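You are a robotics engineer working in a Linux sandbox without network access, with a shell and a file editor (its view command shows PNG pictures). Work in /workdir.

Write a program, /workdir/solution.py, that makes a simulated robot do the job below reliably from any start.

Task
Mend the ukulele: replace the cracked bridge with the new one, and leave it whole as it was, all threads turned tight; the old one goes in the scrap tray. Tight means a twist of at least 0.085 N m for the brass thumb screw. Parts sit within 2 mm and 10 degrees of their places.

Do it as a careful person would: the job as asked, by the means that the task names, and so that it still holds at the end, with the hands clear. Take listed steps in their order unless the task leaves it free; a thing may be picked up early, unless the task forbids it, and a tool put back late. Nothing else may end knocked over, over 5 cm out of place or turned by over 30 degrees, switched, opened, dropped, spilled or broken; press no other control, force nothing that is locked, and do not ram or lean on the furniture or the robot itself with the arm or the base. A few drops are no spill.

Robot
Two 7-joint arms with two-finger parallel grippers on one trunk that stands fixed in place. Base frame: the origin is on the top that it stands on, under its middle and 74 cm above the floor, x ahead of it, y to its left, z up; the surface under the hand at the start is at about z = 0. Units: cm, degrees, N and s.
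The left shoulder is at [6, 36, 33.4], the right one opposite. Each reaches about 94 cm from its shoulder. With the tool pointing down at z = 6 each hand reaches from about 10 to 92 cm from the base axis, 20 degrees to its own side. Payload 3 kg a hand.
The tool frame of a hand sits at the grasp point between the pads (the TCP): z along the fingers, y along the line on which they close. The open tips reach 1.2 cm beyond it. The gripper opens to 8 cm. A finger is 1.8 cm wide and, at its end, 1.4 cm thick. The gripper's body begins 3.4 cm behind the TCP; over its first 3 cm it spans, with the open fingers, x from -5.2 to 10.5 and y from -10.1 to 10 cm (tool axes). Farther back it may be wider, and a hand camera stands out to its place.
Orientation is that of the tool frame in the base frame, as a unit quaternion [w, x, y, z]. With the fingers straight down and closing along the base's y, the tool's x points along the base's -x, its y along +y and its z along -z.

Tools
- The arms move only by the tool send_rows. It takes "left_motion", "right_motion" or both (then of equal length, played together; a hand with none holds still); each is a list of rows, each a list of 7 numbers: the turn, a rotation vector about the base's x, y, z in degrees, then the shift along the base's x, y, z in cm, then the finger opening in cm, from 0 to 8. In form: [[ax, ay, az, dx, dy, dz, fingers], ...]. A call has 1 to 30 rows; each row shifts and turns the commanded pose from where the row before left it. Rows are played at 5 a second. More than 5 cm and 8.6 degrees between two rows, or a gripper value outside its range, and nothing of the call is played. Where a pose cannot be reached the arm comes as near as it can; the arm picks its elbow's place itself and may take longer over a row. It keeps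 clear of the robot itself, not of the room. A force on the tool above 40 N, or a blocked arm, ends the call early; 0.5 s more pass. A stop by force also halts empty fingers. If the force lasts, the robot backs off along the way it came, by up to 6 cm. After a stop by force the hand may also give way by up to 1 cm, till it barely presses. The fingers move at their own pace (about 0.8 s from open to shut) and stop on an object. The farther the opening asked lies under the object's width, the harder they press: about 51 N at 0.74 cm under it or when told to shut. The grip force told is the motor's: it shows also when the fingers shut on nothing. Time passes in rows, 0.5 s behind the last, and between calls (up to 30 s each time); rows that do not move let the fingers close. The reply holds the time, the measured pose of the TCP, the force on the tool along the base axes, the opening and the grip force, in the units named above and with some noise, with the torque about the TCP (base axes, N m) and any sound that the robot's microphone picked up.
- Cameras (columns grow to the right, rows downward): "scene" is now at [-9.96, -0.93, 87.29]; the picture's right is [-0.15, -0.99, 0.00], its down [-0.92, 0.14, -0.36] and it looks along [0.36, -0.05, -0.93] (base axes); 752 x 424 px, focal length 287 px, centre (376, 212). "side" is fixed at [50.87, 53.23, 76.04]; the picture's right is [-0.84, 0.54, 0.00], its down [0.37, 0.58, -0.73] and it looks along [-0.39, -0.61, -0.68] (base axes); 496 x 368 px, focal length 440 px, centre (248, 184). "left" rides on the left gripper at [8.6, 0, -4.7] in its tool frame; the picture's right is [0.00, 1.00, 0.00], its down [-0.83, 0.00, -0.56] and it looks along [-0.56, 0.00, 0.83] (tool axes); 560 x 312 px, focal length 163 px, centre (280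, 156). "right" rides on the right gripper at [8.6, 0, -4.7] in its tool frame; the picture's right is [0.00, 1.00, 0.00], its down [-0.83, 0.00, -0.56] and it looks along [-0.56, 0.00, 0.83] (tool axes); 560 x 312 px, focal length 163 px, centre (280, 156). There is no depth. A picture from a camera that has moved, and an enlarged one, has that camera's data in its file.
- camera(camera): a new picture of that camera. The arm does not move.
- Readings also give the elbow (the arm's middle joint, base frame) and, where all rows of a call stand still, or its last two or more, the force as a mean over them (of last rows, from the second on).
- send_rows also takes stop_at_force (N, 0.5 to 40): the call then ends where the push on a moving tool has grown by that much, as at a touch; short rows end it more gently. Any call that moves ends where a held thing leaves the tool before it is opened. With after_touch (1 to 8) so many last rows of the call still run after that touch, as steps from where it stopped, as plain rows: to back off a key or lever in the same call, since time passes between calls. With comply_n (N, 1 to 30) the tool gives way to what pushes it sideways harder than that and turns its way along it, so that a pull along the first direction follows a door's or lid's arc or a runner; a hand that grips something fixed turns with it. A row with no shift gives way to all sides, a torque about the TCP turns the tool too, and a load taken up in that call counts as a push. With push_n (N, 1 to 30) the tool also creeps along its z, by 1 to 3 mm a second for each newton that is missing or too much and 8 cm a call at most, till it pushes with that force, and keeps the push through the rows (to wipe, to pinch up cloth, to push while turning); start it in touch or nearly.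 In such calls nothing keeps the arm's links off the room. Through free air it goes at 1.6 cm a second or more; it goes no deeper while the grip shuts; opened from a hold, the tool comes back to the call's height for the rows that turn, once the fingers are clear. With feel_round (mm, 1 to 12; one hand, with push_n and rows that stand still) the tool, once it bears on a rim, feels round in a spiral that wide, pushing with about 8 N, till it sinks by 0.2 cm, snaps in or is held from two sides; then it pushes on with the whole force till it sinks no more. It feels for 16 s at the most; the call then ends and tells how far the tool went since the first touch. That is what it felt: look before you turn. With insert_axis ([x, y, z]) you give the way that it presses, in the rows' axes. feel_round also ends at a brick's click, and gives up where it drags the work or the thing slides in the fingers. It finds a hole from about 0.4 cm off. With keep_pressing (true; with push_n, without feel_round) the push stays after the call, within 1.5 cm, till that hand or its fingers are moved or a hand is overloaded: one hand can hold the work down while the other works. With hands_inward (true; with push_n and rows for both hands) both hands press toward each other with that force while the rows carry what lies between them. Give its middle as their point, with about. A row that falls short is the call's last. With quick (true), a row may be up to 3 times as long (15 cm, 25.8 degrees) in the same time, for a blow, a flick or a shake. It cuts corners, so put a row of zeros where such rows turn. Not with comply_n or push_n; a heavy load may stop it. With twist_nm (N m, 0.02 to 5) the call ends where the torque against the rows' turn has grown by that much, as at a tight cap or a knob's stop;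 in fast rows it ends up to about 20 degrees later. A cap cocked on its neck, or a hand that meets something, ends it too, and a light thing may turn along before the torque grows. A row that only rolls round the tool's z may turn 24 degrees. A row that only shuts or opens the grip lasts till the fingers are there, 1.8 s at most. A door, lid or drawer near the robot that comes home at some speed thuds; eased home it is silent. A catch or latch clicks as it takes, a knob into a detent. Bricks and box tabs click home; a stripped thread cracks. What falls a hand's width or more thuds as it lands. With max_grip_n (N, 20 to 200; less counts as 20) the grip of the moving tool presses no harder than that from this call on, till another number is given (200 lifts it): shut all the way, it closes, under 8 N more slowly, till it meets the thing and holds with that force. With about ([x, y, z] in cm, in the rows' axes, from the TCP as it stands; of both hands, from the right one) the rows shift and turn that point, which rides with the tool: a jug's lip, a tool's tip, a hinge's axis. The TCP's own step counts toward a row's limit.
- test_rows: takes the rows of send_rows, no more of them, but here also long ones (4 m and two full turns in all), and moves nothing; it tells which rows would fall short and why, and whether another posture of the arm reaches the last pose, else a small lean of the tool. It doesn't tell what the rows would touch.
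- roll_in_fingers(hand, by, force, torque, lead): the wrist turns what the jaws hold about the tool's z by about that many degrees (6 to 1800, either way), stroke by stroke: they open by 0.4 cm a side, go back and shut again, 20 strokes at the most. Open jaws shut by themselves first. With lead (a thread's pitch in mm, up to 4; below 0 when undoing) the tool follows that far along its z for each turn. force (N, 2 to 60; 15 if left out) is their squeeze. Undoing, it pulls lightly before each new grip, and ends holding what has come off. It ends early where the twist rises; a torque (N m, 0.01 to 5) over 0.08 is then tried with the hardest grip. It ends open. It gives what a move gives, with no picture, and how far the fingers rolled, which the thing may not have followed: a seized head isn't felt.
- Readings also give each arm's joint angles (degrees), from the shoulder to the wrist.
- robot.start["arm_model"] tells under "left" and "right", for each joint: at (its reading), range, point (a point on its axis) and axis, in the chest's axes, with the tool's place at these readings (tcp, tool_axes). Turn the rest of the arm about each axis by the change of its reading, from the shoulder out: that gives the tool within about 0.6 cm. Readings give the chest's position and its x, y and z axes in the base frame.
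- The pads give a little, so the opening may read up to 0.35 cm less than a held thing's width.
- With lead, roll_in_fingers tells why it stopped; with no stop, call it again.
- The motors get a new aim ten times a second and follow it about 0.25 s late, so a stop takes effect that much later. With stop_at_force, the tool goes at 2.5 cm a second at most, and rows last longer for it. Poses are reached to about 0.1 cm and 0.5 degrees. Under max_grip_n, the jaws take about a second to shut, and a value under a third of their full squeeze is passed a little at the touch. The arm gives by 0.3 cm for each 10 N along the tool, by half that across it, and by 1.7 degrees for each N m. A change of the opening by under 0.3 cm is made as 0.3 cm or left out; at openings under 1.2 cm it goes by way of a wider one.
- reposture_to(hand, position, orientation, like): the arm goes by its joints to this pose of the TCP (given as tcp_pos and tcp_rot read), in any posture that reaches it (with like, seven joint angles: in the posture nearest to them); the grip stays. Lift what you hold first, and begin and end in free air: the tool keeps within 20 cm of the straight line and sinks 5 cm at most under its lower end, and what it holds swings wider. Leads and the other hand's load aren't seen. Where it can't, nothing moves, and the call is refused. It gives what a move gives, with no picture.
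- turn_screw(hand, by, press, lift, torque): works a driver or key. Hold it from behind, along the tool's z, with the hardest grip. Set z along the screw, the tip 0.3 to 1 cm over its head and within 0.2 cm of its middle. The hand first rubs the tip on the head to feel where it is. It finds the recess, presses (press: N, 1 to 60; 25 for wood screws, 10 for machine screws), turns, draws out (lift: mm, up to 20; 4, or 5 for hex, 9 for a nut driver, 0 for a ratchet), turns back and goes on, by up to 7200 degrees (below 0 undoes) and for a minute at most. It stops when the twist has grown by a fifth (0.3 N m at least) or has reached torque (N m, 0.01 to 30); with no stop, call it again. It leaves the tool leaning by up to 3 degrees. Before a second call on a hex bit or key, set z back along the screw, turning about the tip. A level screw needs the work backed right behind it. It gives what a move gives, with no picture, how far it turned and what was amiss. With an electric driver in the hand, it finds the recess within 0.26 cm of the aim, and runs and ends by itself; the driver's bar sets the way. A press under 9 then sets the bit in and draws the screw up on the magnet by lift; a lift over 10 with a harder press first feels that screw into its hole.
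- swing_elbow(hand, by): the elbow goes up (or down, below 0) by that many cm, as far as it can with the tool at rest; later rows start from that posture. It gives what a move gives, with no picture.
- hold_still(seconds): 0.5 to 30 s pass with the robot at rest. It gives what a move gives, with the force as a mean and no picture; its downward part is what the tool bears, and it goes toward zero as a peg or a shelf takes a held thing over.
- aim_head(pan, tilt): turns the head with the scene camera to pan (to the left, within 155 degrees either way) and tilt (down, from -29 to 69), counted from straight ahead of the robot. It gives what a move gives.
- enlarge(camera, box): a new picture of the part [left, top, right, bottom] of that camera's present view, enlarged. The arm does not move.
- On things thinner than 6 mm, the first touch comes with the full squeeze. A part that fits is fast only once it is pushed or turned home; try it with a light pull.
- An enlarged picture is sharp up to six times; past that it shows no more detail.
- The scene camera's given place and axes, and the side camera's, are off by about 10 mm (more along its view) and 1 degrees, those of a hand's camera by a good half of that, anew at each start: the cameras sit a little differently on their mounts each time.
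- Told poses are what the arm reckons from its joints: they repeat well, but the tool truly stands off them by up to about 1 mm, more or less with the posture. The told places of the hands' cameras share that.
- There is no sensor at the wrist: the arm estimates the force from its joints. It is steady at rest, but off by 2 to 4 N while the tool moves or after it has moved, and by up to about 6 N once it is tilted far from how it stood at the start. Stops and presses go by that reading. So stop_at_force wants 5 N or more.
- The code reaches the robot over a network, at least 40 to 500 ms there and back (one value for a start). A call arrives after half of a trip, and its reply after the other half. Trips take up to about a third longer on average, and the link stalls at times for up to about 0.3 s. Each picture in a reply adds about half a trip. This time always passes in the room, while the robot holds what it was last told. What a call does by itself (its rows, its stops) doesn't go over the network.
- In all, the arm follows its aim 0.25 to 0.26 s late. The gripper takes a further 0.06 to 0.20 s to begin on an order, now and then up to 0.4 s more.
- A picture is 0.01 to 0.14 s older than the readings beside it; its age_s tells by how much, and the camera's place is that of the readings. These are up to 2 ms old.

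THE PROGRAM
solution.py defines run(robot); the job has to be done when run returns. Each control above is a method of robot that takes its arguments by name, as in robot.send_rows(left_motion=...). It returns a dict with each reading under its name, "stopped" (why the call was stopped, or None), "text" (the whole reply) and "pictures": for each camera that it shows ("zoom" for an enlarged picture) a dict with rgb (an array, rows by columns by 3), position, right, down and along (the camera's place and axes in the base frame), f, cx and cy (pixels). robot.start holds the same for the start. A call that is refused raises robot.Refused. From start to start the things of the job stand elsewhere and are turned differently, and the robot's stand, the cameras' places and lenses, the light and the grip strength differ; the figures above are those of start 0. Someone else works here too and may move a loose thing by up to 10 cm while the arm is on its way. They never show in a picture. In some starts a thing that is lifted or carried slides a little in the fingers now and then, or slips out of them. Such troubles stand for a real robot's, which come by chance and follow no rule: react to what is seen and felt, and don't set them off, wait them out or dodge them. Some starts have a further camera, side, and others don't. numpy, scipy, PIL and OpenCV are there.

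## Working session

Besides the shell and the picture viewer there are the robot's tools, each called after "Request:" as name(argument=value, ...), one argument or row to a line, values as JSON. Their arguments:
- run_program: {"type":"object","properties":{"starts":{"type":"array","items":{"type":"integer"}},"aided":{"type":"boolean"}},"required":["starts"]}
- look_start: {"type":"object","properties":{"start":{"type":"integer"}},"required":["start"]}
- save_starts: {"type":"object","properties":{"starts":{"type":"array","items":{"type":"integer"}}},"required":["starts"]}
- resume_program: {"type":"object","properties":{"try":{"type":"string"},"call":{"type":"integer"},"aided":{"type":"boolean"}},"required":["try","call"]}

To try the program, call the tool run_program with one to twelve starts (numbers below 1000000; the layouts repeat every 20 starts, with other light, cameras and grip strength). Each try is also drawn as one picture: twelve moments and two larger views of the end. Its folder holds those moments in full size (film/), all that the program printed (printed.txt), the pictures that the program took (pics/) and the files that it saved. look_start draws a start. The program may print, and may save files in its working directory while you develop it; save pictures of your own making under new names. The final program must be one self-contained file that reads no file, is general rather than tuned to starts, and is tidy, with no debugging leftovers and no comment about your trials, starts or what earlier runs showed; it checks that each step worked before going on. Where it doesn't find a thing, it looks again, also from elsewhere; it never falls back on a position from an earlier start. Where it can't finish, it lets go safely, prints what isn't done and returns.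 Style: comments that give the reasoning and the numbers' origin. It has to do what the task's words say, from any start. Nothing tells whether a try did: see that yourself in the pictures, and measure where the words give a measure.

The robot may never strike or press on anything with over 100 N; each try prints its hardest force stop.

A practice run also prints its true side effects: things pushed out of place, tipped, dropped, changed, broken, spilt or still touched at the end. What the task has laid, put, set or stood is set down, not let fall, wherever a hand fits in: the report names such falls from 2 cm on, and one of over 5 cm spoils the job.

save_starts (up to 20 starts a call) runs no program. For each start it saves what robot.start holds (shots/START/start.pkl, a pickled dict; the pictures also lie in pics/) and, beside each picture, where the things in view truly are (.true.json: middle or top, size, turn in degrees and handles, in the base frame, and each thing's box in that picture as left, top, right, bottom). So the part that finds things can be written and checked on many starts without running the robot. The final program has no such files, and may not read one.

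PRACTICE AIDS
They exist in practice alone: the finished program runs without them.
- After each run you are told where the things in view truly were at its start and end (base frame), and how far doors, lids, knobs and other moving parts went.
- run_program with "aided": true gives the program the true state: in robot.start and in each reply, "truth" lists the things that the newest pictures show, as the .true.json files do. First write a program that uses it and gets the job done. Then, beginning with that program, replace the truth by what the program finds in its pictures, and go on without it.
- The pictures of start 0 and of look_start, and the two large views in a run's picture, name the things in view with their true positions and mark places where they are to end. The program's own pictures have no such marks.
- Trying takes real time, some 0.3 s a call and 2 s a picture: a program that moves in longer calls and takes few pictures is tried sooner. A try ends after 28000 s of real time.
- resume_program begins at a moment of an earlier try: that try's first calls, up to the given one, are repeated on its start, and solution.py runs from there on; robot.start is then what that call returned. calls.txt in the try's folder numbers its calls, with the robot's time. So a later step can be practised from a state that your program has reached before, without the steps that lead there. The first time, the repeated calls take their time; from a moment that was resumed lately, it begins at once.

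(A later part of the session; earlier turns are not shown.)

Request:
run_program(
  starts=[40,41,42,44,45,46,47,49,50,52,53,54],
  aided=true,
)

```text
start 40: the program ran to its end; ended at 846 s after 351 calls; force stops 0; side effects: none; picture: runs/018_start40/film.png
truly, at the start (base frame, cm): new bridge middle [32.1, 17.3, 0.8], turned -45.0 degrees; cover plate middle [22.0, -2.0, 6.6], turned -90.0 degrees; brass thumb screw middle [22.0, 5.3, 6.2], turned -90.0 degrees; brass thumb screw middle [22.0, -9.3, 6.2], turned -90.0 degrees; cracked bridge middle [22.0, -2.0, 5.8], turned -90.0 degrees; scrap tray top [14.0, -25.5, 0.4], turned 90.0 degrees; resonator leaflet middle [50.5, -17.6, 13.3], turned -95.0 degrees; polish bottle middle [27.5, -53.5, 4.1], turned -90.0 degrees; duster middle [43.9, -64.2, 2.5], its own corners [[45.2, -54.6, 0.1], [40.9, -63.3, 0.1], [43.8, -70.8, 0.1], [42.8, -60.4, 4.2]], 16% lying open; resonator ukulele middle [22.0, -17.7, 3.9], turned -90.0 degrees
truly, at the end (base frame, cm): new bridge middle [22.0, -2.2, 5.8], turned 90.0 degrees; cover plate middle [22.1, -2.2, 6.6], turned -91.0 degrees; brass thumb screw middle [22.1, 5.1, 6.2], turned 132.0 degrees; brass thumb screw middle [21.9, -9.5, 6.2], turned 1.0 degrees; cracked bridge middle [15.3, -23.3, 1.2], turned -44.0 degrees; scrap tray top [14.0, -25.5, 0.4], turned 90.0 degrees

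start 41: the program ran to its end; ended at 898 s after 374 calls; force stops 0; side effects: none; picture: runs/018_start41/film.png
truly, at the start (base frame, cm): new bridge middle [42.0, 22.9, 0.8], turned -127.0 degrees; cover plate middle [32.0, -2.0, 6.6], turned -90.0 degrees; brass thumb screw middle [32.0, 5.3, 6.2], turned -90.0 degrees; brass thumb screw middle [32.0, -9.3, 6.2], turned -90.0 degrees; scrap tray top [24.0, -25.5, 0.4], turned 90.0 degrees; resonator leaflet middle [60.8, -18.1, 13.3], turned -88.0 degrees; pickup leaflet middle [62.9, 50.0, 13.3], turned -90.0 degrees; polish bottle middle [37.5, -53.5, 4.1], turned -90.0 degrees; duster middle [53.9, -64.3, 2.5], its own corners [[55.1, -54.6, 0.1], [50.9, -63.3, 0.1], [53.8, -70.9, 0.1], [52.7, -60.4, 4.2]], 16% lying open
truly, at the end (base frame, cm): new bridge middle [31.9, -1.7, 5.8], turned -90.0 degrees; cover plate middle [32.0, -1.6, 6.6], turned -90.0 degrees; brass thumb screw middle [32.0, 5.6, 6.2], turned 67.0 degrees; brass thumb screw middle [31.9, -9.0, 6.2], turned 68.0 degrees; cracked bridge middle [23.0, -25.4, 1.2], turned -59.0 degrees; scrap tray top [24.0, -25.5, 0.4], turned 90.0 degrees

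start 42: the program ran to its end; ended at 917 s after 349 calls; force stops 0; side effects: none; picture: runs/018_start42/film.png
truly, at the start (base frame, cm): new bridge middle [42.8, 21.3, 0.8], turned 93.0 degrees; cover plate middle [32.0, -2.0, 6.6], turned -90.0 degrees; brass thumb screw middle [32.0, 5.3, 6.2], turned -90.0 degrees; brass thumb screw middle [32.0, -9.3, 6.2], turned -90.0 degrees; cracked bridge middle [32.0, -2.0, 5.8], turned -90.0 degrees; scrap tray top [24.0, -25.5, 0.4], turned 90.0 degrees; resonator leaflet middle [60.0, -17.9, 13.3], turned -98.0 degrees; polish bottle middle [37.5, -53.5, 4.1], turned -90.0 degrees; resonator ukulele middle [32.0, -17.7, 3.9], turned -90.0 degrees; scrap tray middle [24.0, -25.5, 1.1], turned -90.0 degrees; pickup leaflet middle [62.9, 50.0, 13.3], turned -90.0 degrees; oil vial middle [31.0, -54.5, 3.0], turned -90.0 degrees; black screw coil middle [42.5, 39.0, 0.6], turned -90.0 degrees
truly, at the end (base frame, cm): new bridge middle [31.9, -2.0, 5.8], turned 91.0 degrees; cover plate middle [31.8, -2.1, 6.6], turned -90.0 degrees; brass thumb screw middle [31.8, 5.2, 6.2], turned 50.0 degrees; brass thumb screw middle [31.9, -9.4, 6.2], turned 162.0 degrees; cracked bridge middle [23.0, -25.7, 1.2], turned -69.0 degrees; scrap tray top [24.0, -25.5, 0.4], turned 90.0 degrees

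start 44: the program ran to its end; ended at 874 s after 362 calls; force stops 0; side effects: none; picture: runs/018_start44/film.png
truly, at the start (base frame, cm): new bridge middle [33.8, 16.3, 0.8], turned -15.0 degrees; cover plate middle [32.0, -2.0, 6.6], turned -90.0 degrees; brass thumb screw middle [32.0, 5.3, 6.2], turned -90.0 degrees; brass thumb screw middle [32.0, -9.3, 6.2], turned -90.0 degrees; cracked bridge middle [32.0, -2.0, 5.8], turned -90.0 degrees; scrap tray top [24.0, -25.5, 0.4], turned 90.0 degrees; resonator leaflet middle [53.8, -2.1, 13.3], turned -88.0 degrees
truly, at the end (base frame, cm): new bridge middle [32.0, -2.3, 5.8], turned 90.0 degrees; cover plate middle [31.9, -2.3, 6.6], turned -90.0 degrees; brass thumb screw middle [31.9, 5.1, 6.2], turned 79.0 degrees; brass thumb screw middle [32.0, -9.5, 6.2], turned 79.0 degrees; cracked bridge middle [23.1, -25.5, 1.2], turned -59.0 degrees; scrap tray top [24.0, -25.5, 0.4], turned 90.0 degrees

start 45: the program ran to its end; ended at 823 s after 349 calls; force stops 0; side effects: none; picture: runs/018_start45/film.png
truly, at the start (base frame, cm): new bridge middle [35.9, 13.6, 0.8], turned -12.0 degrees; cover plate middle [22.0, -2.0, 6.6], turned -90.0 degrees; brass thumb screw middle [22.0, 5.3, 6.2], turned -90.0 degrees; brass thumb screw middle [22.0, -9.3, 6.2], turned -90.0 degrees; cracked bridge middle [22.0, -2.0, 5.8], turned -90.0 degrees; scrap tray top [14.0, -25.5, 0.4], turned 90.0 degrees; resonator leaflet middle [45.0, -17.3, 13.3], turned -87.0 degrees; polish bottle middle [27.5, -53.5, 4.1], turned -90.0 degrees; duster middle [43.9, -64.2, 2.5], its own corners [[45.2, -54.6, 0.1], [40.9, -63.3, 0.1], [43.8, -70.8, 0.1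], [42.8, -60.4, 4.2]], 16% lying open; oil vial middle [21.0, -54.5, 3.0], turned -90.0 degrees; scrap tray middle [14.0, -25.5, 1.1], turned -90.0 degrees; resonator ukulele middle [22.0, -17.7, 3.9], turned -90.0 degrees
truly, at the end (base frame, cm): new bridge middle [22.0, -2.2, 5.8], turned 89.0 degrees; cover plate middle [22.0, -2.2, 6.6], turned -91.0 degrees; brass thumb screw middle [22.1, 5.1, 6.2], turned 59.0 degrees; brass thumb screw middle [21.9, -9.5, 6.2], turned 59.0 degrees; cracked bridge middle [15.2, -23.6, 1.2], turned -46.0 degrees; scrap tray top [14.0, -25.5, 0.4], turned 90.0 degrees

start 46: the program ran to its end; ended at 934 s after 427 calls; force stops 0; side effects: rz screw is still touched; picture: runs/018_start46/film.png
truly, at the start (base frame, cm): new bridge middle [24.1, 21.8, 0.8], turned 51.0 degrees; cover plate middle [22.0, -2.0, 6.6], turned -90.0 degrees; brass thumb screw middle [22.0, 5.3, 6.2], turned -90.0 degrees; brass thumb screw middle [22.0, -9.3, 6.2], turned -90.0 degrees; cracked bridge middle [22.0, -2.0, 5.8], turned -90.0 degrees; scrap tray top [14.0, -25.5, 0.4], turned 90.0 degrees; resonator leaflet middle [47.6, -20.6, 13.3], turned -104.0 degrees; pickup leaflet middle [52.9, 50.0, 13.3], turned -90.0 degrees; resonator ukulele middle [22.0, -17.7, 3.9], turned -90.0 degrees; duster middle [43.9, -64.2, 2.5], its own corners [[45.2, -54.6, 0.1], [40.9, -63.3, 0.1], [43.8, -70.8, 0.1], [42.8, -60.4, 4.2]], 16% lying open; black screw coil middle [32.5, 39.0, 0.6], turned -90.0 degrees
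truly, at the end (base frame, cm): new bridge middle [22.0, -1.9, 5.8], turned 89.0 degrees; cover plate middle [22.1, -1.7, 6.6], turned -90.0 degrees; brass thumb screw middle [22.1, 5.6, 7.1], turned -166.0 degrees; brass thumb screw middle [22.0, -9.1, 6.4], turned 88.0 degrees; cracked bridge middle [13.9, -23.4, 1.2], turned -9.0 degrees; scrap tray top [14.0, -25.5, 0.4], turned 90.0 degrees; resonator ukulele middle [22.0, -17.5, 3.9], turned -90.0 degrees; scrap tray middle [14.0, -25.5, 1.1], turned -90.0 degrees; black screw coil middle [32.5, 39.0, 0.6], turned -90.0 degrees; resonator leaflet middle [47.6, -20.6, 13.3], turned -104.0 degrees; pickup base plate middle [24.0, 48.7, 2.4], turned -90.0 degrees
Could not start the tail screw: Failed('a thumb screw does not go into its hole')
Could not start the tail screw: Failed('a thumb screw does not go into its hole')
Could not start the tail screw: Failed('a thumb screw does not go into its hole')
Not done: start the tail screw; tighten the tail screw; tighten the neck screw

start 47: the program ran to its end; ended at 695 s after 321 calls; force stops 0; side effects: none; picture: runs/018_start47/film.png
truly, at the start (base frame, cm): new bridge middle [31.2, 20.3, 0.8], turned 81.0 degrees; cover plate middle [22.0, -2.0, 6.6], turned -90.0 degrees; brass thumb screw middle [22.0, 5.3, 6.2], turned -90.0 degrees; brass thumb screw middle [22.0, -9.3, 6.2], turned -90.0 degrees; cracked bridge middle [22.0, -2.0, 5.8], turned -90.0 degrees; scrap tray top [14.0, -25.5, 0.4], turned 90.0 degrees; resonator leaflet middle [47.6, -11.0, 13.3], turned -79.0 degrees; pickup leaflet middle [52.9, 50.0, 13.3], turned -90.0 degrees; black screw coil middle [32.5, 39.0, 0.6], turned -90.0 degrees
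truly, at the end (base frame, cm): new bridge middle [22.1, -2.1, 5.8], turned 91.0 degrees; cover plate middle [2.5, 22.0, 1.1], turned 150.0 degrees; brass thumb screw middle [16.0, 18.5, 1.6], turned 115.0 degrees; brass thumb screw middle [16.0, 14.6, 1.6], turned 102.0 degrees; cracked bridge middle [13.8, -23.5, 1.2], turned -10.0 degrees; scrap tray top [14.0, -25.5, 0.4], turned 90.0 degrees
Could not put the cover plate on: Failed('the cover plate is not in sight')
Could not put the cover plate on: Failed('the cover plate is not in sight')
Could not put the cover plate on: Failed('the cover plate is not in sight')
Not done: put the cover plate on; start the neck screw; start the tail screw; tighten the tail screw; tighten the neck screw

start 49: the program ran to its end; ended at 754 s after 319 calls; force stops 0; side effects: none; picture: runs/018_start49/film.png
truly, at the start (base frame, cm): new bridge middle [29.3, 23.1, 0.8], turned -155.0 degrees; cover plate middle [27.0, -2.0, 6.6], turned -90.0 degrees; brass thumb screw middle [27.0, 5.3, 6.2], turned -90.0 degrees; brass thumb screw middle [27.0, -9.3, 6.2], turned -90.0 degrees; cracked bridge middle [27.0, -2.0, 5.8], turned -90.0 degrees; scrap tray top [19.0, -25.5, 0.4], turned 90.0 degrees; resonator leaflet middle [54.8, 0.1, 13.3], turned -83.0 degrees; black screw coil middle [37.5, 39.0, 0.6], turned -90.0 degrees; pickup leaflet middle [57.9, 50.0, 13.3], turned -90.0 degrees; open nickel cover middle [38.0, 50.0, 0.9], turned -90.0 degrees; resonator ukulele middle [27.0, -17.7, 3.9], turned -90.0 degrees; polish bottle middle [32.5, -53.5, 4.1], turned -90.0 degrees
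truly, at the end (base frame, cm): new bridge middle [27.1, -2.0, 5.8], turned -89.0 degrees; cover plate middle [4.9, 21.7, 1.1], turned 152.0 degrees; brass thumb screw middle [21.0, 18.5, 1.6], turned 135.0 degrees; brass thumb screw middle [21.0, 14.6, 1.6], turned 110.0 degrees; cracked bridge middle [18.1, -23.4, 1.2], turned -53.0 degrees; scrap tray top [19.0, -25.5, 0.4], turned 90.0 degrees; resonator ukulele middle [27.1, -17.7, 3.9], turned -90.0 degrees; resonator leaflet middle [54.8, 0.1, 13.3], turned -83.0 degrees
Could not put the cover plate on: Failed('no hand can get at the cover plate')
Could not put the cover plate on: Failed('no hand can get at the cover plate')
Could not put the cover plate on: Failed('no hand can get at the cover plate')
Not done: put the cover plate on; start the neck screw; start the tail screw; tighten the tail screw; tighten the neck screw

start 50: the program ran to its end; ended at 974 s after 422 calls; force stops 0; side effects: none; picture: runs/018_start50/film.png
truly, at the start (base frame, cm): new bridge middle [22.2, 13.9, 0.8], turned -41.0 degrees; cover plate middle [22.0, -2.0, 6.6], turned -90.0 degrees; brass thumb screw middle [22.0, 5.3, 6.2], turned -90.0 degrees; brass thumb screw middle [22.0, -9.3, 6.2], turned -90.0 degrees; cracked bridge middle [22.0, -2.0, 5.8], turned -90.0 degrees; scrap tray top [14.0, -25.5, 0.4], turned 90.0 degrees; resonator leaflet middle [49.0, -3.4, 13.3], turned -101.0 degrees; resonator ukulele middle [22.0, -17.7, 3.9], turned -90.0 degrees; polish bottle middle [27.5, -53.5, 4.1], turned -90.0 degrees
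truly, at the end (base frame, cm): new bridge middle [22.0, -2.2, 5.8], turned 90.0 degrees; cover plate middle [22.0, -2.1, 6.6], turned -90.0 degrees; brass thumb screw middle [22.0, 5.1, 6.2], turned 159.0 degrees; brass thumb screw middle [22.0, -9.5, 6.2], turned 41.0 degrees; cracked bridge middle [13.0, -23.3, 1.2], turned -9.0 degrees; scrap tray top [14.0, -25.5, 0.4], turned 90.0 degrees
Could not start the tail screw: Failed('a thumb screw does not go into its hole')

start 52: the program ran to its end; ended at 992 s after 380 calls; force stops 0; side effects: none; picture: runs/018_start52/film.png
truly, at the start (base frame, cm): new bridge middle [33.4, 22.4, 0.8], turned -15.0 degrees; cover plate middle [27.0, 3.0, 6.6], turned -90.0 degrees; brass thumb screw middle [27.0, 10.3, 6.2], turned -90.0 degrees; brass thumb screw middle [27.0, -4.3, 6.2], turned -90.0 degrees; cracked bridge middle [27.0, 3.0, 5.8], turned -90.0 degrees; scrap tray top [19.0, -20.5, 0.4], turned 90.0 degrees; resonator leaflet middle [51.2, -3.3, 13.3], turned -89.0 degrees; pickup leaflet middle [57.9, 55.0, 13.3], turned -90.0 degrees; resonator ukulele middle [27.0, -12.7, 3.9], turned -90.0 degrees; polish bottle middle [32.5, -48.5, 4.1], turned -90.0 degrees; scrap tray middle [19.0, -20.5, 1.1], turned -90.0 degrees; black screw coil middle [37.5, 44.0, 0.6], turned -90.0 degrees; oil vial middle [26.0, -49.5, 3.0], turned -90.0 degrees; open nickel cover middle [38.0, 55.0, 0.9], turned -90.0 degrees
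truly, at the end (base frame, cm): new bridge middle [26.9, 2.7, 5.8], turned 91.0 degrees; cover plate middle [27.0, 2.7, 6.6], turned -90.0 degrees; brass thumb screw middle [26.9, 10.1, 6.2], turned 80.0 degrees; brass thumb screw middle [27.0, -4.5, 6.2], turned 69.0 degrees; cracked bridge middle [18.0, -18.5, 1.2], turned -52.0 degrees; scrap tray top [19.0, -20.5, 0.4], turned 90.0 degrees

start 53: the program ran to its end; ended at 881 s after 355 calls; force stops 0; side effects: none; picture: runs/018_start53/film.png
truly, at the start (base frame, cm): new bridge middle [35.4, 21.1, 0.8], turned 86.0 degrees; cover plate middle [27.0, 3.0, 6.6], turned -90.0 degrees; brass thumb screw middle [27.0, 10.3, 6.2], turned -90.0 degrees; brass thumb screw middle [27.0, -4.3, 6.2], turned -90.0 degrees; cracked bridge middle [27.0, 3.0, 5.8], turned -90.0 degrees; scrap tray top [19.0, -20.5, 0.4], turned 90.0 degrees; resonator leaflet middle [52.1, -3.3, 13.3], turned -98.0 degrees; pickup leaflet middle [57.8, 55.0, 13.3], turned -90.0 degrees; black screw coil middle [37.5, 44.0, 0.6], turned -90.0 degrees; open nickel cover middle [38.0, 55.0, 0.9], turned -90.0 degrees; resonator ukulele middle [27.0, -12.7, 3.9], turned -90.0 degrees
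truly, at the end (base frame, cm): new bridge middle [27.0, 2.7, 5.8], turned -90.0 degrees; cover plate middle [27.1, 2.7, 6.6], turned -90.0 degrees; brass thumb screw middle [27.0, 10.1, 6.2], turned 31.0 degrees; brass thumb screw middle [27.0, -4.5, 6.2], turned 55.0 degrees; cracked bridge middle [18.0, -18.2, 1.2], turned -51.0 degrees; scrap tray top [19.0, -20.5, 0.4], turned 90.0 degrees

start 54: the program ran to its end; ended at 990 s after 341 calls; force stops 0; side effects: none; picture: runs/018_start54/film.png
truly, at the start (base frame, cm): new bridge middle [23.4, 13.0, 0.8], turned 97.0 degrees; cover plate middle [22.0, -2.0, 6.6], turned -90.0 degrees; brass thumb screw middle [22.0, 5.3, 6.2], turned -90.0 degrees; brass thumb screw middle [22.0, -9.3, 6.2], turned -90.0 degrees; cracked bridge middle [22.0, -2.0, 5.8], turned -90.0 degrees; scrap tray top [14.0, -25.5, 0.4], turned 90.0 degrees; resonator leaflet middle [46.6, -6.6, 13.3], turned -102.0 degrees; duster middle [43.9, -64.2, 2.5], its own corners [[45.2, -54.6, 0.1], [40.9, -63.3, 0.1], [43.8, -70.8, 0.1], [42.8, -60.4, 4.2]], 16% lying open; polish bottle middle [27.5, -53.5, 4.1], turned -90.0 degrees
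truly, at the end (base frame, cm): new bridge middle [22.1, -2.1, 5.8], turned 89.0 degrees; cover plate middle [22.2, -2.1, 6.6], turned -92.0 degrees; brass thumb screw middle [22.3, 5.2, 6.2], turned 93.0 degrees; brass thumb screw middle [21.9, -9.4, 6.2], turned 58.0 degrees; cracked bridge middle [15.3, -23.3, 1.2], turned -43.0 degrees; scrap tray top [14.0, -25.5, 0.4], turned 90.0 degrees
```

```bash
cd /workdir; cat > dev/sum.sh <<'E'
#!/bin/bash
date; for r in /workdir/runs/$1*; do echo "${r##*/} $(grep STEP $r/log.txt | tail -1) picks $(grep -c '== pick' $r/log.txt) surveys $(grep -c '== survey' $r/log.txt) setdowns $(grep -c set_down $r/log.txt) short $(grep -c short: $r/log.txt)"; grep -E "XXXX|passed its limit|[sS]ound" $r/log.txt | cut -c1-200 | head -5; done
E
chmod +x dev/sum.sh; dev/sum.sh 018
```

```text
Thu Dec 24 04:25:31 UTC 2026
018_start40 779#328 #### STEP tighten the neck screw picks 8 surveys 2 setdowns 9 short 0
018_start41 822#350 #### STEP tighten the neck screw picks 8 surveys 2 setdowns 12 short 0
018_start42 840#325 #### STEP tighten the neck screw picks 8 surveys 2 setdowns 8 short 0
018_start44 803#334 #### STEP tighten the neck screw picks 8 surveys 2 setdowns 9 short 0
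018_start45 758#326 #### STEP tighten the neck screw picks 8 surveys 2 setdowns 8 short 2
018_start46 718#271 #### STEP start the tail screw picks 8 surveys 2 setdowns 25 short 0
802#329 XXXX Failed('a thumb screw does not go into its hole') ['start_screw', 'insert_screw']
869#379 XXXX Failed('a thumb screw does not go into its hole') ['start_screw', 'insert_screw']
934#427 XXXX Failed('a thumb screw does not go into its hole') ['start_screw', 'insert_screw']
018_start47 536#220 #### STEP put the cover plate on picks 8 surveys 5 setdowns 5 short 0
579#253 XXXX Failed('the cover plate is not in sight') ['put_on_plate', 'pick', 'survey']
634#287 XXXX Failed('the cover plate is not in sight') ['put_on_plate', 'pick', 'survey']
688#321 XXXX Failed('the cover plate is not in sight') ['put_on_plate', 'pick', 'survey']
018_start49 600#207 #### STEP put the cover plate on picks 8 surveys 3 setdowns 4 short 54
666#251 XXXX Failed('no hand can get at the cover plate') ['put_on_plate', 'pick', 'hover_over']
710#285 XXXX Failed('no hand can get at the cover plate') ['put_on_plate', 'pick', 'hover_over']
753#319 XXXX Failed('no hand can get at the cover plate') ['put_on_plate', 'pick', 'hover_over']
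018_start50 895#397 #### STEP tighten the neck screw picks 8 surveys 2 setdowns 18 short 0
721#321 XXXX Failed('a thumb screw does not go into its hole') ['start_screw', 'insert_screw']
018_start52 912#356 #### STEP tighten the neck screw picks 8 surveys 2 setdowns 12 short 1
018_start53 808#328 #### STEP tighten the neck screw picks 8 surveys 2 setdowns 8 short 3
018_start54 905#316 #### STEP tighten the neck screw picks 8 surveys 2 setdowns 7 short 0
```

```bash
cd /workdir; wc -l src/*.py; cat src/a_head.py src/b_vision.py
```

```text
   81 src/a_head.py
  254 src/b_vision.py
  211 src/c_arm.py
  347 src/d_bench.py
  346 src/e_job.py
 1239 total
"""Mend the resonator ukulele: swap its cracked bridge for the new one.

Order of work: thumb screws out and into their stand, cover plate off, cracked bridge into the
scrap tray, new bridge into the ring on the cone, plate on, screws in and tight.

The head camera finds things to about a centimetre. The hand cameras, calibrated on the plate's
holes, measure each thing again just before it is gripped, while it is held and after it has been
set down. All of that is one method: a part's known edges are fitted to the edges in a picture.

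Units: cm, degrees, N. The parts' sizes were measured in calibrated close-up pictures.
"""
import copy
from collections import namedtuple

import cv2
import numpy as np
from scipy.optimize import least_squares
from scipy.spatial.transform import Rotation

X, Y, Z = np.eye(3)


class Failed(Exception):
    """A step could not be done; the text says which."""


# ------------------------------------------------------------------------------------------ poses

def turn(vector):
    return Rotation.from_rotvec(vector, degrees=True)


def down(yaw, lean=0.0):
    """Fingers down. At yaw 0 they close along y; a positive lean raises the camera's side."""
    return turn(yaw * Z) * turn((180 + lean) * Y)


def at(point, z):
    return np.array([point[0], point[1], z], float)


def gap(a, b):
    """Distance seen from above."""
    return float(np.hypot(a[0] - b[0], a[1] - b[1]))


def nearest(angle, wanted, period):
    """The angle plus whole periods that lies nearest to the wanted one."""
    return wanted + (angle - wanted + period / 2) % period - period / 2


class Pose(namedtuple("Pose", "p R")):
    def __mul__(self, other):
        return Pose(self.apply(other.p), self.R * other.R)

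    def apply(self, points):
        return np.asarray(points) @ self.R.as_matrix().T + self.p

    def inv(self):
        return Pose(-self.R.inv().apply(self.p), self.R.inv())

    def moved(self, shift, twist=(0, 0, 0)):
        return Pose(self.p + shift, turn(twist) * self.R)

    def at_height(self, z):
        return Pose(at(self.p, z), self.R)

    @property
    def yaw(self):
        _, _, z, w = self.R.as_quat()
        return nearest(2 * np.degrees(np.arctan2(z, w)), 0, 360)

    @property
    def tilt(self):
        return float(np.degrees(np.arccos(np.clip(self.R.apply(Z)[2], -1, 1))))


def level(point, yaw=0.0):
    return Pose(np.array(point, float), turn(yaw * Z))


# ----------------------------------------------------------------------------------------- shapes
# An edge is an array of rows (point, direction).

def ring(r, z, x=0.0, y=0.0, n=40, arc=(0, 360)):
    a = np.radians(arc[0] + (np.arange(n) + 0.5) / n * (arc[1] - arc[0]))
    return np.c_[x + r * np.cos(a), y + r * np.sin(a), np.full(n, z), -np.sin(a), np.cos(a), 0 * a]


def line(a, b, spacing):
    a, b = np.array(a, float), np.array(b, float)
    length = np.linalg.norm(b - a)
    n = max(1, round(length / spacing))
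    points = a + np.outer((np.arange(n) + 0.5) / n, b - a)
    return np.c_[points, np.tile((b - a) / length, (n, 1))]


def frame(hx, hy, z, spacing, corner=0.0):
    """A level rectangle, without its rounded corners."""
    return np.vstack([line((s * hx, corner - hy, z), (s * hx, hy - corner, z), spacing) for s in (1, -1)]
                     + [line((corner - hx, s * hy, z), (hx - corner, s * hy, z), spacing) for s in (1, -1)])


def in_box(points, low, high):
    return np.all((points > low) & (points < high), axis=-1)


class Shape:
    """A part's edges in its own frame, with the drums (r, z0, z1) and boxes that can hide them.

    Fine edges lie under a millimetre apart and count in close-ups only.
    """

    def __init__(self, edges, radius, drums=(), boxes=(), fine=(), silhouette=False):
        self.edges, self.fine = np.vstack(edges), fine
        self.radius, self.drums, self.boxes = radius, drums, boxes
        # Where along a ray to look for matter. A silhouette's edges have none behind them either.
        self.probes = np.outer((1, -1) if silhouette else 1, np.geomspace(0.08, 8, 24)).ravel()

    def outline(self, view, pose):
        """The edges that the camera would see with the part at this pose."""
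        eye = pose.inv().apply(view.eye)
        edges = [self.edges, *(self.fine if view.scale(pose.p) > 30 else ())]
        for r, z0, z1 in self.drums:
            if np.hypot(*eye[:2]) > 0.4 * abs(eye[2]):      # seen from above, a drum has no flanks
                for s in (1, -1):
                    a = np.arctan2(eye[1], eye[0]) + s * np.arccos(min(1, r / np.hypot(*eye[:2])))
                    foot = r * np.array([np.cos(a), np.sin(a)])
                    edges.append(line(at(foot, z0), at(foot, z1), 0.06 + 0.08 * r))
        edges = np.vstack(edges)
        rays = eye - edges[:, :3]
        rays /= np.linalg.norm(rays, axis=1, keepdims=True)
        way = edges[:, None, :3] + rays[:, None] * self.probes[:, None]
        hidden = view.in_fingers(pose.apply(way))
        for r, z0, z1 in self.drums:
            hidden |= (np.hypot(way[..., 0], way[..., 1]) < r) & (way[..., 2] > z0) & (way[..., 2] < z1)
        for low, high in self.boxes:
            hidden |= in_box(way, low, high)
        return edges[~hidden.any(axis=1)]


# Heights above the bench.
DECK_Z, PLATE_Z, RING_Z, SEAT_Z, STAND_Z = 6.1, 6.3, 5.3, 5.0, 1.6
TRAY_RIM_Z, TRAY_FLOOR_Z = 2.2, 0.4
PLATE_DEPTH = 0.8       # from the plate's top face to its foot
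EAR = 7.3               # from the plate's middle to either screw
STAND_HOLE = 2.0        # from the stand's middle to either hole
SHANK = 1.1             # a screw's length under its head

# Cover plate: origin in the middle of its top face, ears along y, strap along x.
PLATE_HOLES = [(r * np.sin(a), s * r * np.cos(a)) for s in (1, -1)
               for r, angles in ((5.2, np.arange(-60, 61, 15)), (4.0, np.arange(-45, 46, 22.5)))
               for a in np.radians(angles)]
PLATE_RIM = ([ring(6.8, 0, n=30, arc=(a - 78, a + 78)) for a in (0, 180)]
             + [ring(1.0, 0, y=s * EAR, n=6, arc=(0, s * 180)) for s in (1, -1)])
PLATE = Shape(PLATE_RIM + [ring(0.3, 0, x, y, n=8) for x, y in PLATE_HOLES], 8.3,
              boxes=[((-3.4, -1.1, 0), (3.4, 1.1, 1.4))])
DISC = Shape([ring(6.8, 0, n=60)], 6.8)      # the plate at any yaw
# The open ukulele: origin where the plate's would be. Well, thread holes and the bridge's ring.
WELL = Shape([ring(5.97, DECK_Z - PLATE_Z), ring(2.4, RING_Z - PLATE_Z), ring(2.06, RING_Z - PLATE_Z)]
             + [ring(0.25, DECK_Z - PLATE_Z, y=s * EAR, n=16) for s in (1, -1)], 7.6)
# One ear with the nearest of the plate's holes: origin in the screw's hole, y outward.
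EAR_HOLE = Shape([ring(0.3, 0), ring(1.0, 0, n=20, arc=(0, 180))]
                 + [ring(0.3, 0, x, y - EAR, n=16) for x, y in PLATE_HOLES if y > 5], 2.5)
# Thumb screw: origin under the head. HEAD is what shows of it in a hole.
HEAD_EDGES, HEAD_DRUMS = [ring(0.6, 1.0), ring(0.7, 0.9), ring(0.7, 0)], [(0.7, 0, 0.9), (0.66, 0.9, 1.0)]
HEAD = Shape(HEAD_EDGES, 1.2, HEAD_DRUMS)
SCREW = Shape(HEAD_EDGES + [ring(0.195, -1.025, n=24)], 1.2, HEAD_DRUMS + [(0.195, -1.0, 0)])
# Bridge: origin under the disc, saddle along x. The saddle's corners are rounded; its top has four grooves.
GROOVES = (-1.43, -0.48, 0.48, 1.43)
BRIDGE = Shape([ring(2, 0), ring(2, 0.42), frame(1.8, 0.21, 0.42, 0.25), frame(1.81, 0.25, 1.54, 0.2, corner=0.05)]
               + [line((x, y, 0.42), (x, y, 1.54), 0.4) for x in (-1.81, 1.81) for y in (-0.25, 0.25)],
               2.4, drums=[(2, 0, 0.42)], boxes=[((-1.78, -0.21, 0.42), (1.78, 0.21, 1.54))],
               fine=[frame(0.045, 0.26, 1.57, 0.13) + (x, 0, 0, 0, 0, 0) for x in GROOVES])
# Screw stand and scrap tray: origin on the bench, long side along y.
STAND = Shape([frame(1.6, 3.5, STAND_Z, 0.4)]
              + [ring(0.29, STAND_Z, y=s * STAND_HOLE, n=12) for s in (1, -1)], 4)
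HOLE = Shape([ring(0.29, 0)], 1)
TRAY = Shape([frame(3.83, 4.83, z, 0.4, corner=0.8) for z in (0, TRAY_RIM_Z)], 6.5,
             boxes=[((-3.83, -4.83, 0), (3.83, 4.83, TRAY_RIM_Z))], silhouette=True)
# A leaflet stands like a tent: origin in the middle of its front foot, x toward its back.
LEAFLET = Shape([line((0, -21, 0), (0, 21, 0), 1.2)]
                + [line((0, y, 0), (7.3, y, 20), 1.2) for y in (21, -21)], 25)


# ----------------------------------------------------------------------------------------- seeing

Match = namedtuple("Match", "pose support points pixels normals")
# How far a fit may move a part in x, y, z and about them.
LYING, LEVEL, FREE = (1, 1, 0, 0, 0, 10), (1, 1, 2, 0, 0, 10), (1, 1, 1, 10, 10, 10)
FAINT = 0.07            # a step of 7 % in brightness counts as half an edge; grain and noise are less


def sample(image, pixels):
    pixels = np.asarray(pixels, np.float32) - 0.5
    return cv2.remap(image, pixels[..., 0], pixels[..., 1], cv2.INTER_LINEAR)


class View:
    """A picture with its camera; error corrects the told camera (shift and turn in its own axes)."""

    def __init__(self, picture, error, tool=None, opening=0.0):
        self.picture, self.tool, self.opening = picture, tool, opening
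        told = np.array([picture[k] for k in ("right", "down", "along")], float).T
        self.eye = np.array(picture["position"], float) + told @ error[:3]
        self.axes = told @ turn(error[3:]).as_matrix()
        self.f, self.centre = picture["f"], np.array([picture["cx"], picture["cy"]])
        self.rgb = np.asarray(picture["rgb"])
        self._edges = {}

    def project(self, points):
        d = (points - self.eye) @ self.axes
        return self.centre + self.f * d[..., :2] / np.maximum(d[..., 2:], 0.5)

    def lift(self, pixels, z):
        """Where the rays through these pixels meet the height z."""
        rays = (np.asarray(pixels) - self.centre) / self.f @ self.axes[:, :2].T + self.axes[:, 2]
        return self.eye + rays * (z - self.eye[2]) / rays[..., 2:]

    def scale(self, point):
        """Pixels per cm at this point."""
        return self.f / max((point - self.eye) @ self.axes[:, 2], 3)

    def shows(self, points, margin=2):
        return in_box(self.project(points), margin, np.array(self.rgb.shape[1::-1]) - margin)

    def redness(self):
        """The same view with only pure red showing; woods are yellowish and drop out."""
        r, g, b = np.moveaxis(self.rgb + 8.0, -1, 0)
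        red = np.clip(((r - g) / (r + g) - (g - b) / (g + b) - 0.12) * 800, 0, 160).astype(np.uint8)
        view = copy.copy(self)
        view.rgb, view._edges = np.dstack([red + 60] * 3), {}
        return view

    def colour(self, points):
        return np.median(sample(self.rgb, self.project(points)[None])[0], axis=0) + 1.0

    def in_fingers(self, points):
        if self.tool is None:
            return np.zeros(points.shape[:-1], bool)
        x, y, z = np.moveaxis(self.tool.inv().apply(points), -1, 0)
        out = np.abs(y) - self.opening / 2
        return (np.abs(x) < 1) & (z < 1.25) & (out > -0.03) & (out < 1.5 + 0.7 * np.maximum(0, -1 - z))

    def edges(self, blur):
        """Per pixel, from the colours' gradients g: gx^2 - gy^2, 2 gx gy, and the squared contrast
        that these are held against. That grows with the brightness, so shadows weaken no edge.
        """
        if blur not in self._edges:
            image = cv2.GaussianBlur(self.rgb.astype(np.float32), (0, 0), blur)
            gy, gx = (2.5 * blur * g for g in np.gradient(image, axis=(0, 1)))    # reads a step's height
            xx, xy, yy = ((a * b).mean(axis=2) for a, b in ((gx, gx), (gx, gy), (gy, gy)))
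            self._edges[blur] = np.dstack([xx - yy, 2 * xy, xx + yy + (FAINT * (image.mean(axis=2) + 15)) ** 2])
        return self._edges[blur]

    def trace(self, shape, pose):
        """A shape's visible edge points, their pixels and the edge's normals in the picture."""
        edges = shape.outline(self, pose)
        pixels = self.project(pose.apply(edges[:, :3]))
        along = self.project(pose.apply(edges[:, :3] + 0.01 * edges[:, 3:])) - pixels
        along /= np.linalg.norm(along, axis=1, keepdims=True) + 1e-12
        return edges[:, :3], pixels, along[:, ::-1] * (1, -1)

    def across(self, pixels, normals, blur):
        """Squared contrast across the normals less that along the edge, and what it is held against."""
        e = sample(self.edges(blur), pixels)
        nx, ny = normals.T
        return e[..., 0] * (nx * nx - ny * ny) + e[..., 1] * 2 * nx * ny, e[..., 2] + 0.01

    def sweep(self, shape, guess, radius, step, twists, plane=(X, Y)):
        """Try a grid of poses; the best of each patch of the grid, the best of all first."""
        blur = max(1.0, round(step * self.scale(guess.p)) / 2)
        plane = np.array(plane)
        half = min(7, int(np.ceil(radius / step)))
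        patch = np.mgrid[-half:half + 1, -half:half + 1].reshape(2, -1).T * step @ plane
        pitch = (2 * half + 1) * step
        n = int(radius / pitch + 0.5)
        found = []
        for shift in np.mgrid[-n:n + 1, -n:n + 1].reshape(2, -1).T * pitch @ plane:
            if np.linalg.norm(shift) > radius + pitch or not self.shows(guess.p + shift):
                continue
            for twist in twists:
                pose = guess.moved(shift, twist)
                points, _, normals = self.trace(shape, pose)
                if len(points) >= 12:
                    across, total = self.across(self.project(pose.apply(points) + patch[:, None]), normals, blur)
                    score = (across / total).sum(axis=1) / (len(points) + 10)
                    found.append((score.max(), pose.moved(patch[score.argmax()])))
        return [pose for _, pose in sorted(found, key=lambda f: -f[0])]

    def fit(self, shape, guess, freedom, reach):
        """Pull a shape onto the edges within reach of it.

        freedom is how far the pose may be off in x, y, z and about them. The match's support is
        the share of the outline that ends up lying on an edge.
        """
        freedom, change = np.array(freedom, float), np.zeros(6)
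        scale = self.scale(guess.p)
        close = max(1.2, 0.03 * scale)
        for width in np.geomspace(max(reach * scale, 2.5 * close), 2 * close, 5):
            pose = guess.moved(*np.split(change * freedom, 2))
            points, pixels, normals = self.trace(shape, pose)
            if len(points) < 12:
                return Match(pose, 0.0, points, pixels, normals)
            steps = np.linspace(-width, width, 41)
            across, total = self.across(pixels + steps[:, None, None] * normals, normals, 1.0)
            best = (across * np.exp(-3 * (steps[:, None] / width) ** 2)).argmax(axis=0)
            each = np.arange(len(points))
            weight = np.clip(across / total, 0, 1)[best, each] * self.shows(pose.apply(points), width + 2)
            for _ in range(8):      # the window favours near edges but must not shift them
                best = np.clip(best, 1, 39)
                best = best + np.argmax([across[best + k, each] for k in (-1, 0, 1)], axis=0) - 1
            offset = steps[best]
            slope = np.stack([((self.project(pose.moved(d[:3], d[3:]).apply(points)) - pixels) * normals).sum(axis=1)
                              for d in np.diag(freedom * 1e-3)], axis=1) * 1e3
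            miss = offset
            for _ in range(4):
                w = weight / (1 + (miss / (0.5 * width)) ** 2) ** 2
                move = np.linalg.solve(slope.T * w @ slope + np.eye(6), slope.T * w @ offset - change)
                miss = offset - slope @ move
            change += move
        good = (np.abs(miss) < close) & (weight > 0.35)
        return Match(guess.moved(*np.split(change * freedom, 2)), good.sum() / (len(good) + 5),
                     points[good], (pixels + offset[:, None] * normals)[good], normals[good])

    def best(self, shape, guess, radius, step, twists, freedom, plane=(X, Y)):
        """The best match near a guess."""
        poses = self.sweep(shape, guess, radius, step, twists, plane)[:4] or [guess]
        return max((self.fit(shape, pose, freedom, 1.5 * step) for pose in poses), key=lambda m: m.support)


def yaws(limit, step):
    return [a * Z for a in np.arange(-limit, limit + step / 2, step)]
```

```bash
cd /workdir; cat src/c_arm.py
```

```text
# ------------------------------------------------------------------------------------------- arms

# Joint angles, the same for either arm. PARKED is high and off to the side, with the shoulder
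# edge-on to the head camera; READY has the hand 44 cm over the middle of the bench.
PARKED = (55, -25, -100, 85, -25, 88, 0)
READY = (52, -25, 0, 128, 0, 77, 0)
TOUCH = 6               # the force reading is off by up to 4 N on the move


class Dropped(Exception):
    """The part has left the fingers."""


class Arm:
    def __init__(self, robot, name, readings):
        self.robot, self.name, self.readings = robot, name, readings
        self.side = 1 if name == "left" else -1
        self.shoulder = np.array([6, 36 * self.side, 33.4])
        self.opening = min(8.0, self.width)
        self.load = None
        self.camera_error = np.zeros(6)
        self.first_pose = self.pose

    @property
    def pose(self):
        return Pose(np.array(self.readings[self.name + "_tcp_pos"], float),
                    Rotation.from_quat(np.roll(self.readings[self.name + "_tcp_rot"], -1)))

    @property
    def width(self):
        return self.readings[self.name + "_grip_width"]

    def call(self, tool, **arguments):
        reply = getattr(self.robot, tool)(**arguments)
        self.readings.update(reply)
        if self.load and (self.width < 0.2 or "left the" in (reply["stopped"] or "")):
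            self.load.pose, self.load = self.pose * self.load.held, None
            raise Dropped
        return reply["stopped"]

    def send(self, rows, **options):
        """Play rows; tells why they were stopped, if they were."""
        for first in range(0, len(rows), 30):
            some = np.array(rows[first:first + 30], float).tolist()
            self.opening = some[-1][6]
            stopped = self.call("send_rows", **{self.name + "_motion": some}, **options)
            if stopped:
                return stopped
        return None

    def middle_yaw(self, point):
        """The hand's yaw with the last joint in mid-range; it turns 164 degrees either way."""
        x, y, _ = point - self.shoulder
        return np.degrees(np.arctan2(y, x)) - 45 * self.side

    def angles(self, pose):
        """A tool pose as the yaw that the wrist would have, then its tilt as a rotation vector."""
        yaw = nearest(Pose(pose.p, pose.R * down(0).inv()).yaw, self.middle_yaw(pose.p), 360)
        return np.r_[yaw, (pose.R * down(yaw).inv()).as_rotvec(degrees=True)]

    def strain(self, pose):
        """How far the wrist would be from mid-range."""
        return abs(self.angles(pose)[0] - self.middle_yaw(pose.p))

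    def way(self, goals, step, twist=8):
        """Poses from the present one through the goals; the wrist never turns past its stop."""
        poses = [self.pose]
        for goal in goals:
            start = poses[-1]
            a, b = self.angles(start), self.angles(goal)
            n = int(1 + max(np.linalg.norm(goal.p - start.p) / step,
                            (abs(b[0] - a[0]) + np.linalg.norm(b[1:] - a[1:])) / twist))
            for t in np.arange(1, n + 1) / n:
                yaw, *tilt = a + t * (b - a)
                poses.append(Pose(start.p + t * (goal.p - start.p), turn(tilt) * down(yaw)))
        return poses

    def rows(self, poses):
        return [[*(b.R * a.R.inv()).as_rotvec(degrees=True), *(b.p - a.p), self.opening]
                for a, b in zip(poses, poses[1:])]

    def shortfall(self, *goals):
        """Why the arm cannot go through these poses; empty if it can."""
        ways = (self.way(goals, 4 * coarse, 8 * coarse) for coarse in (1, 1.3, 1.7, 2.5, 4, 10))
        rows = np.array(self.rows(next(way for way in ways if len(way) <= 31))).tolist()
        text = self.robot.test_rows(**{self.name + "_motion": rows})["text"]
        return "" if "every row is in reach" in text else text

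    def move(self, *goals, step=4.0):
        """Move through free air and come to rest, so that a picture may follow.

        The rows start from the measured pose, so each move also takes out the last one's error.
        """
        stopped = self.send(self.rows(self.way(goals, step)) + [[0] * 6 + [self.opening]])
        if stopped or np.linalg.norm(goals[-1].p - self.pose.p) > 1.5:
            raise Failed(f"the {self.name} arm did not get through ({stopped or 'out of reach'})")

    def feel(self, goal, step=0.15, force=TOUCH):
        """Move until a touch; tells how far above the goal the hand is then."""
        self.send(self.rows(self.way([goal], step)) + [[0] * 6 + [self.opening]], stop_at_force=force)
        return self.pose.p[2] - goal.p[2]

    def shut(self, force):
        self.send([[0] * 7], max_grip_n=force)

    def open(self, opening):
        self.load = None
        self.send([[0] * 6 + [opening]])

    def pose_of(self, joints):
        model = self.robot.start["arm_model"][self.name]
        pose = Pose(np.array(model["tcp"], float), Rotation.from_matrix(np.transpose(model["tool_axes"])))
        for i in reversed(range(7)):
            point = np.array(model["point"][i])
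            swing = turn(np.array(model["axis"][i]) * (joints[i] - model["at"][i]))
            pose = Pose(point - swing.apply(point), swing) * pose
        return pose.moved(self.readings["chest position"])

    def take_posture(self, joints, halvings=2):
        """Go by the joints; where the robot finds no way in one go, go there in halves."""
        goal = self.pose_of(joints)
        try:
            stopped = self.call("reposture_to", hand=self.name, position=goal.p.tolist(),
                                orientation=np.roll(goal.R.as_quat(), 1).tolist(), like=list(joints))
        except self.robot.Refused:
            if not halvings:
                raise
            for part_way in (np.mean([joints, self.readings[self.name + "_joint angles"]], axis=0).tolist(), joints):
                self.take_posture(part_way, halvings - 1)
            return
        if stopped:
            raise Failed(f"the {self.name} arm did not get through ({stopped})")

    def look(self, point, radius):
        """A hand camera picture of the ball round this point."""
        first = View(self.robot.start["pictures"][self.name], self.camera_error)
        box = zoom_box(first, (self.first_pose * self.pose.inv()).apply(point), radius)
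        picture = self.robot.enlarge(camera=self.name, box=box)["pictures"]["zoom"]
        return View(picture, self.camera_error, self.pose, self.width)


def zoom_box(view, point, radius):
    """The part of a view that shows a ball, enlarged no more than the six times that stay sharp."""
    size = np.array(view.rgb.shape[1::-1])
    pixels = view.project(point + np.vstack([ring(radius, 0, n=12)[:, :3], min(radius, 2) * Z]))
    low, high = np.clip(pixels.min(axis=0), 0, size), np.clip(pixels.max(axis=0), 0, size)
    half = size / 2 * max(1 / 6, *(high - low) / size)
    middle = np.clip((low + high) / 2, half, size - half)
    return [int(round(v)) for v in (*(middle - half), *(middle + half))]


# -------------------------------------------------------------------------------------- obstacles

class Prism(namedtuple("Prism", "pose hx hy rounding top")):
    """An upright obstacle: a rectangle grown by a rounding."""

    def distance(self, points):
        out = np.abs(self.pose.inv().apply(points)[:, :2]) - (self.hx, self.hy)
        aside = np.linalg.norm(np.maximum(out, 0), axis=1) + np.minimum(out.max(axis=1), 0) - self.rounding
        return np.maximum(aside, points[:, 2] - self.top)


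class Tent(namedtuple("Tent", "pose")):
    """A leaflet, 42 long, 19.3 deep and 26.5 high; it is seen from afar, hence 1.2 cm to spare."""

    def distance(self, points):
        x, y, z = self.pose.inv().apply(points).T
        return np.maximum(np.abs(y) - 21, 0.94 * np.abs(x - 9.65) + 0.342 * (z - 26.5)) - 1.2


def ukulele_prisms(pose):
    """Lower bout, upper bout, fretboard, head, the cradle's board and pegs; the neck points along -y."""
    return [Prism(pose * level((x, y, 0)), *size) for x, y, *size in (
        (0, 1, 0, 0, 8.8, DECK_Z), (0, -10.5, 1.8, 0, 4.5, DECK_Z), (0, -21, 2.3, 11, 0, 6.8),
        (0, -36, 3.6, 5, 0, 7.2), (0, -2.2, 10, 13.8, 0, 0.5), (7.9, 8.3, 0, 0, 1, 4.2), (-7.9, 8.3, 0, 0, 1, 4.2),
        (7.7, -6.4, 0, 0, 1, 4.2), (-7.7, -6.4, 0, 0, 1, 4.2))]


def tray_prisms(pose):
    return ([Prism(pose * level((x, 0, 0)), 0.2, 5, 0, TRAY_RIM_Z) for x in (3.7, -3.7)]
            + [Prism(pose * level((0, y, 0)), 4, 0.2, 0, TRAY_RIM_Z) for y in (4.7, -4.7)])


# The mast and the arms' feet. The robot keeps its hands clear of them, but not what they carry.
TRUNK = [Prism(level((0, 0, 0)), 0.5, 0, 6, 80)] + [Prism(level((3, y, 0)), 3, 0, 8.5, 40) for y in (36, -36)]


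def grid(xs, ys, zs):
    return np.array(np.meshgrid(xs, ys, zs), float).reshape(3, -1).T


# The hand without its fingers, in the tool frame: body, the box on its back, camera, last link.
HAND = np.vstack([grid((-2, 0, 2), np.linspace(-10.2, 10.2, 17), -3.5),
                  grid((-3.1, 3.1), np.linspace(-10.2, 10.2, 9), (-7, -11.5, -15)),
                  grid(-5.5, (-1.7, 1.7), (-5, -8.9)),
                  grid(8.6, (-1.5, 1.5), -4.7), grid((4, 6, 10, 11.4), (-1.5, 1.5), (-5.4, -9))]
                 + [ring(r, z, n=12)[:, :3] for r, z in ((4.5, -15), (6, -20), (6, -25), (6, -30))])


def hand_points(arm, pose, opening):
    fingers = [grid((-0.9, 0.9), np.outer((1, -1), opening / 2 + np.array([0, thick])).ravel(), z)
               for z, thick in ((1.2, 1.4), (-1, 1.5), (-2.6, 2.6))]
    inward = at(arm.shoulder - pose.p, 0) / gap(arm.shoulder, pose.p)
    wrist = pose.apply(HAND[-36:]) + 9 * inward
    return np.vstack([pose.apply(np.vstack([HAND] + fingers)), wrist])


def clearance(points, obstacles):
    return min(points[:, 2].min(), *(obstacle.distance(points).min() for obstacle in obstacles))
```

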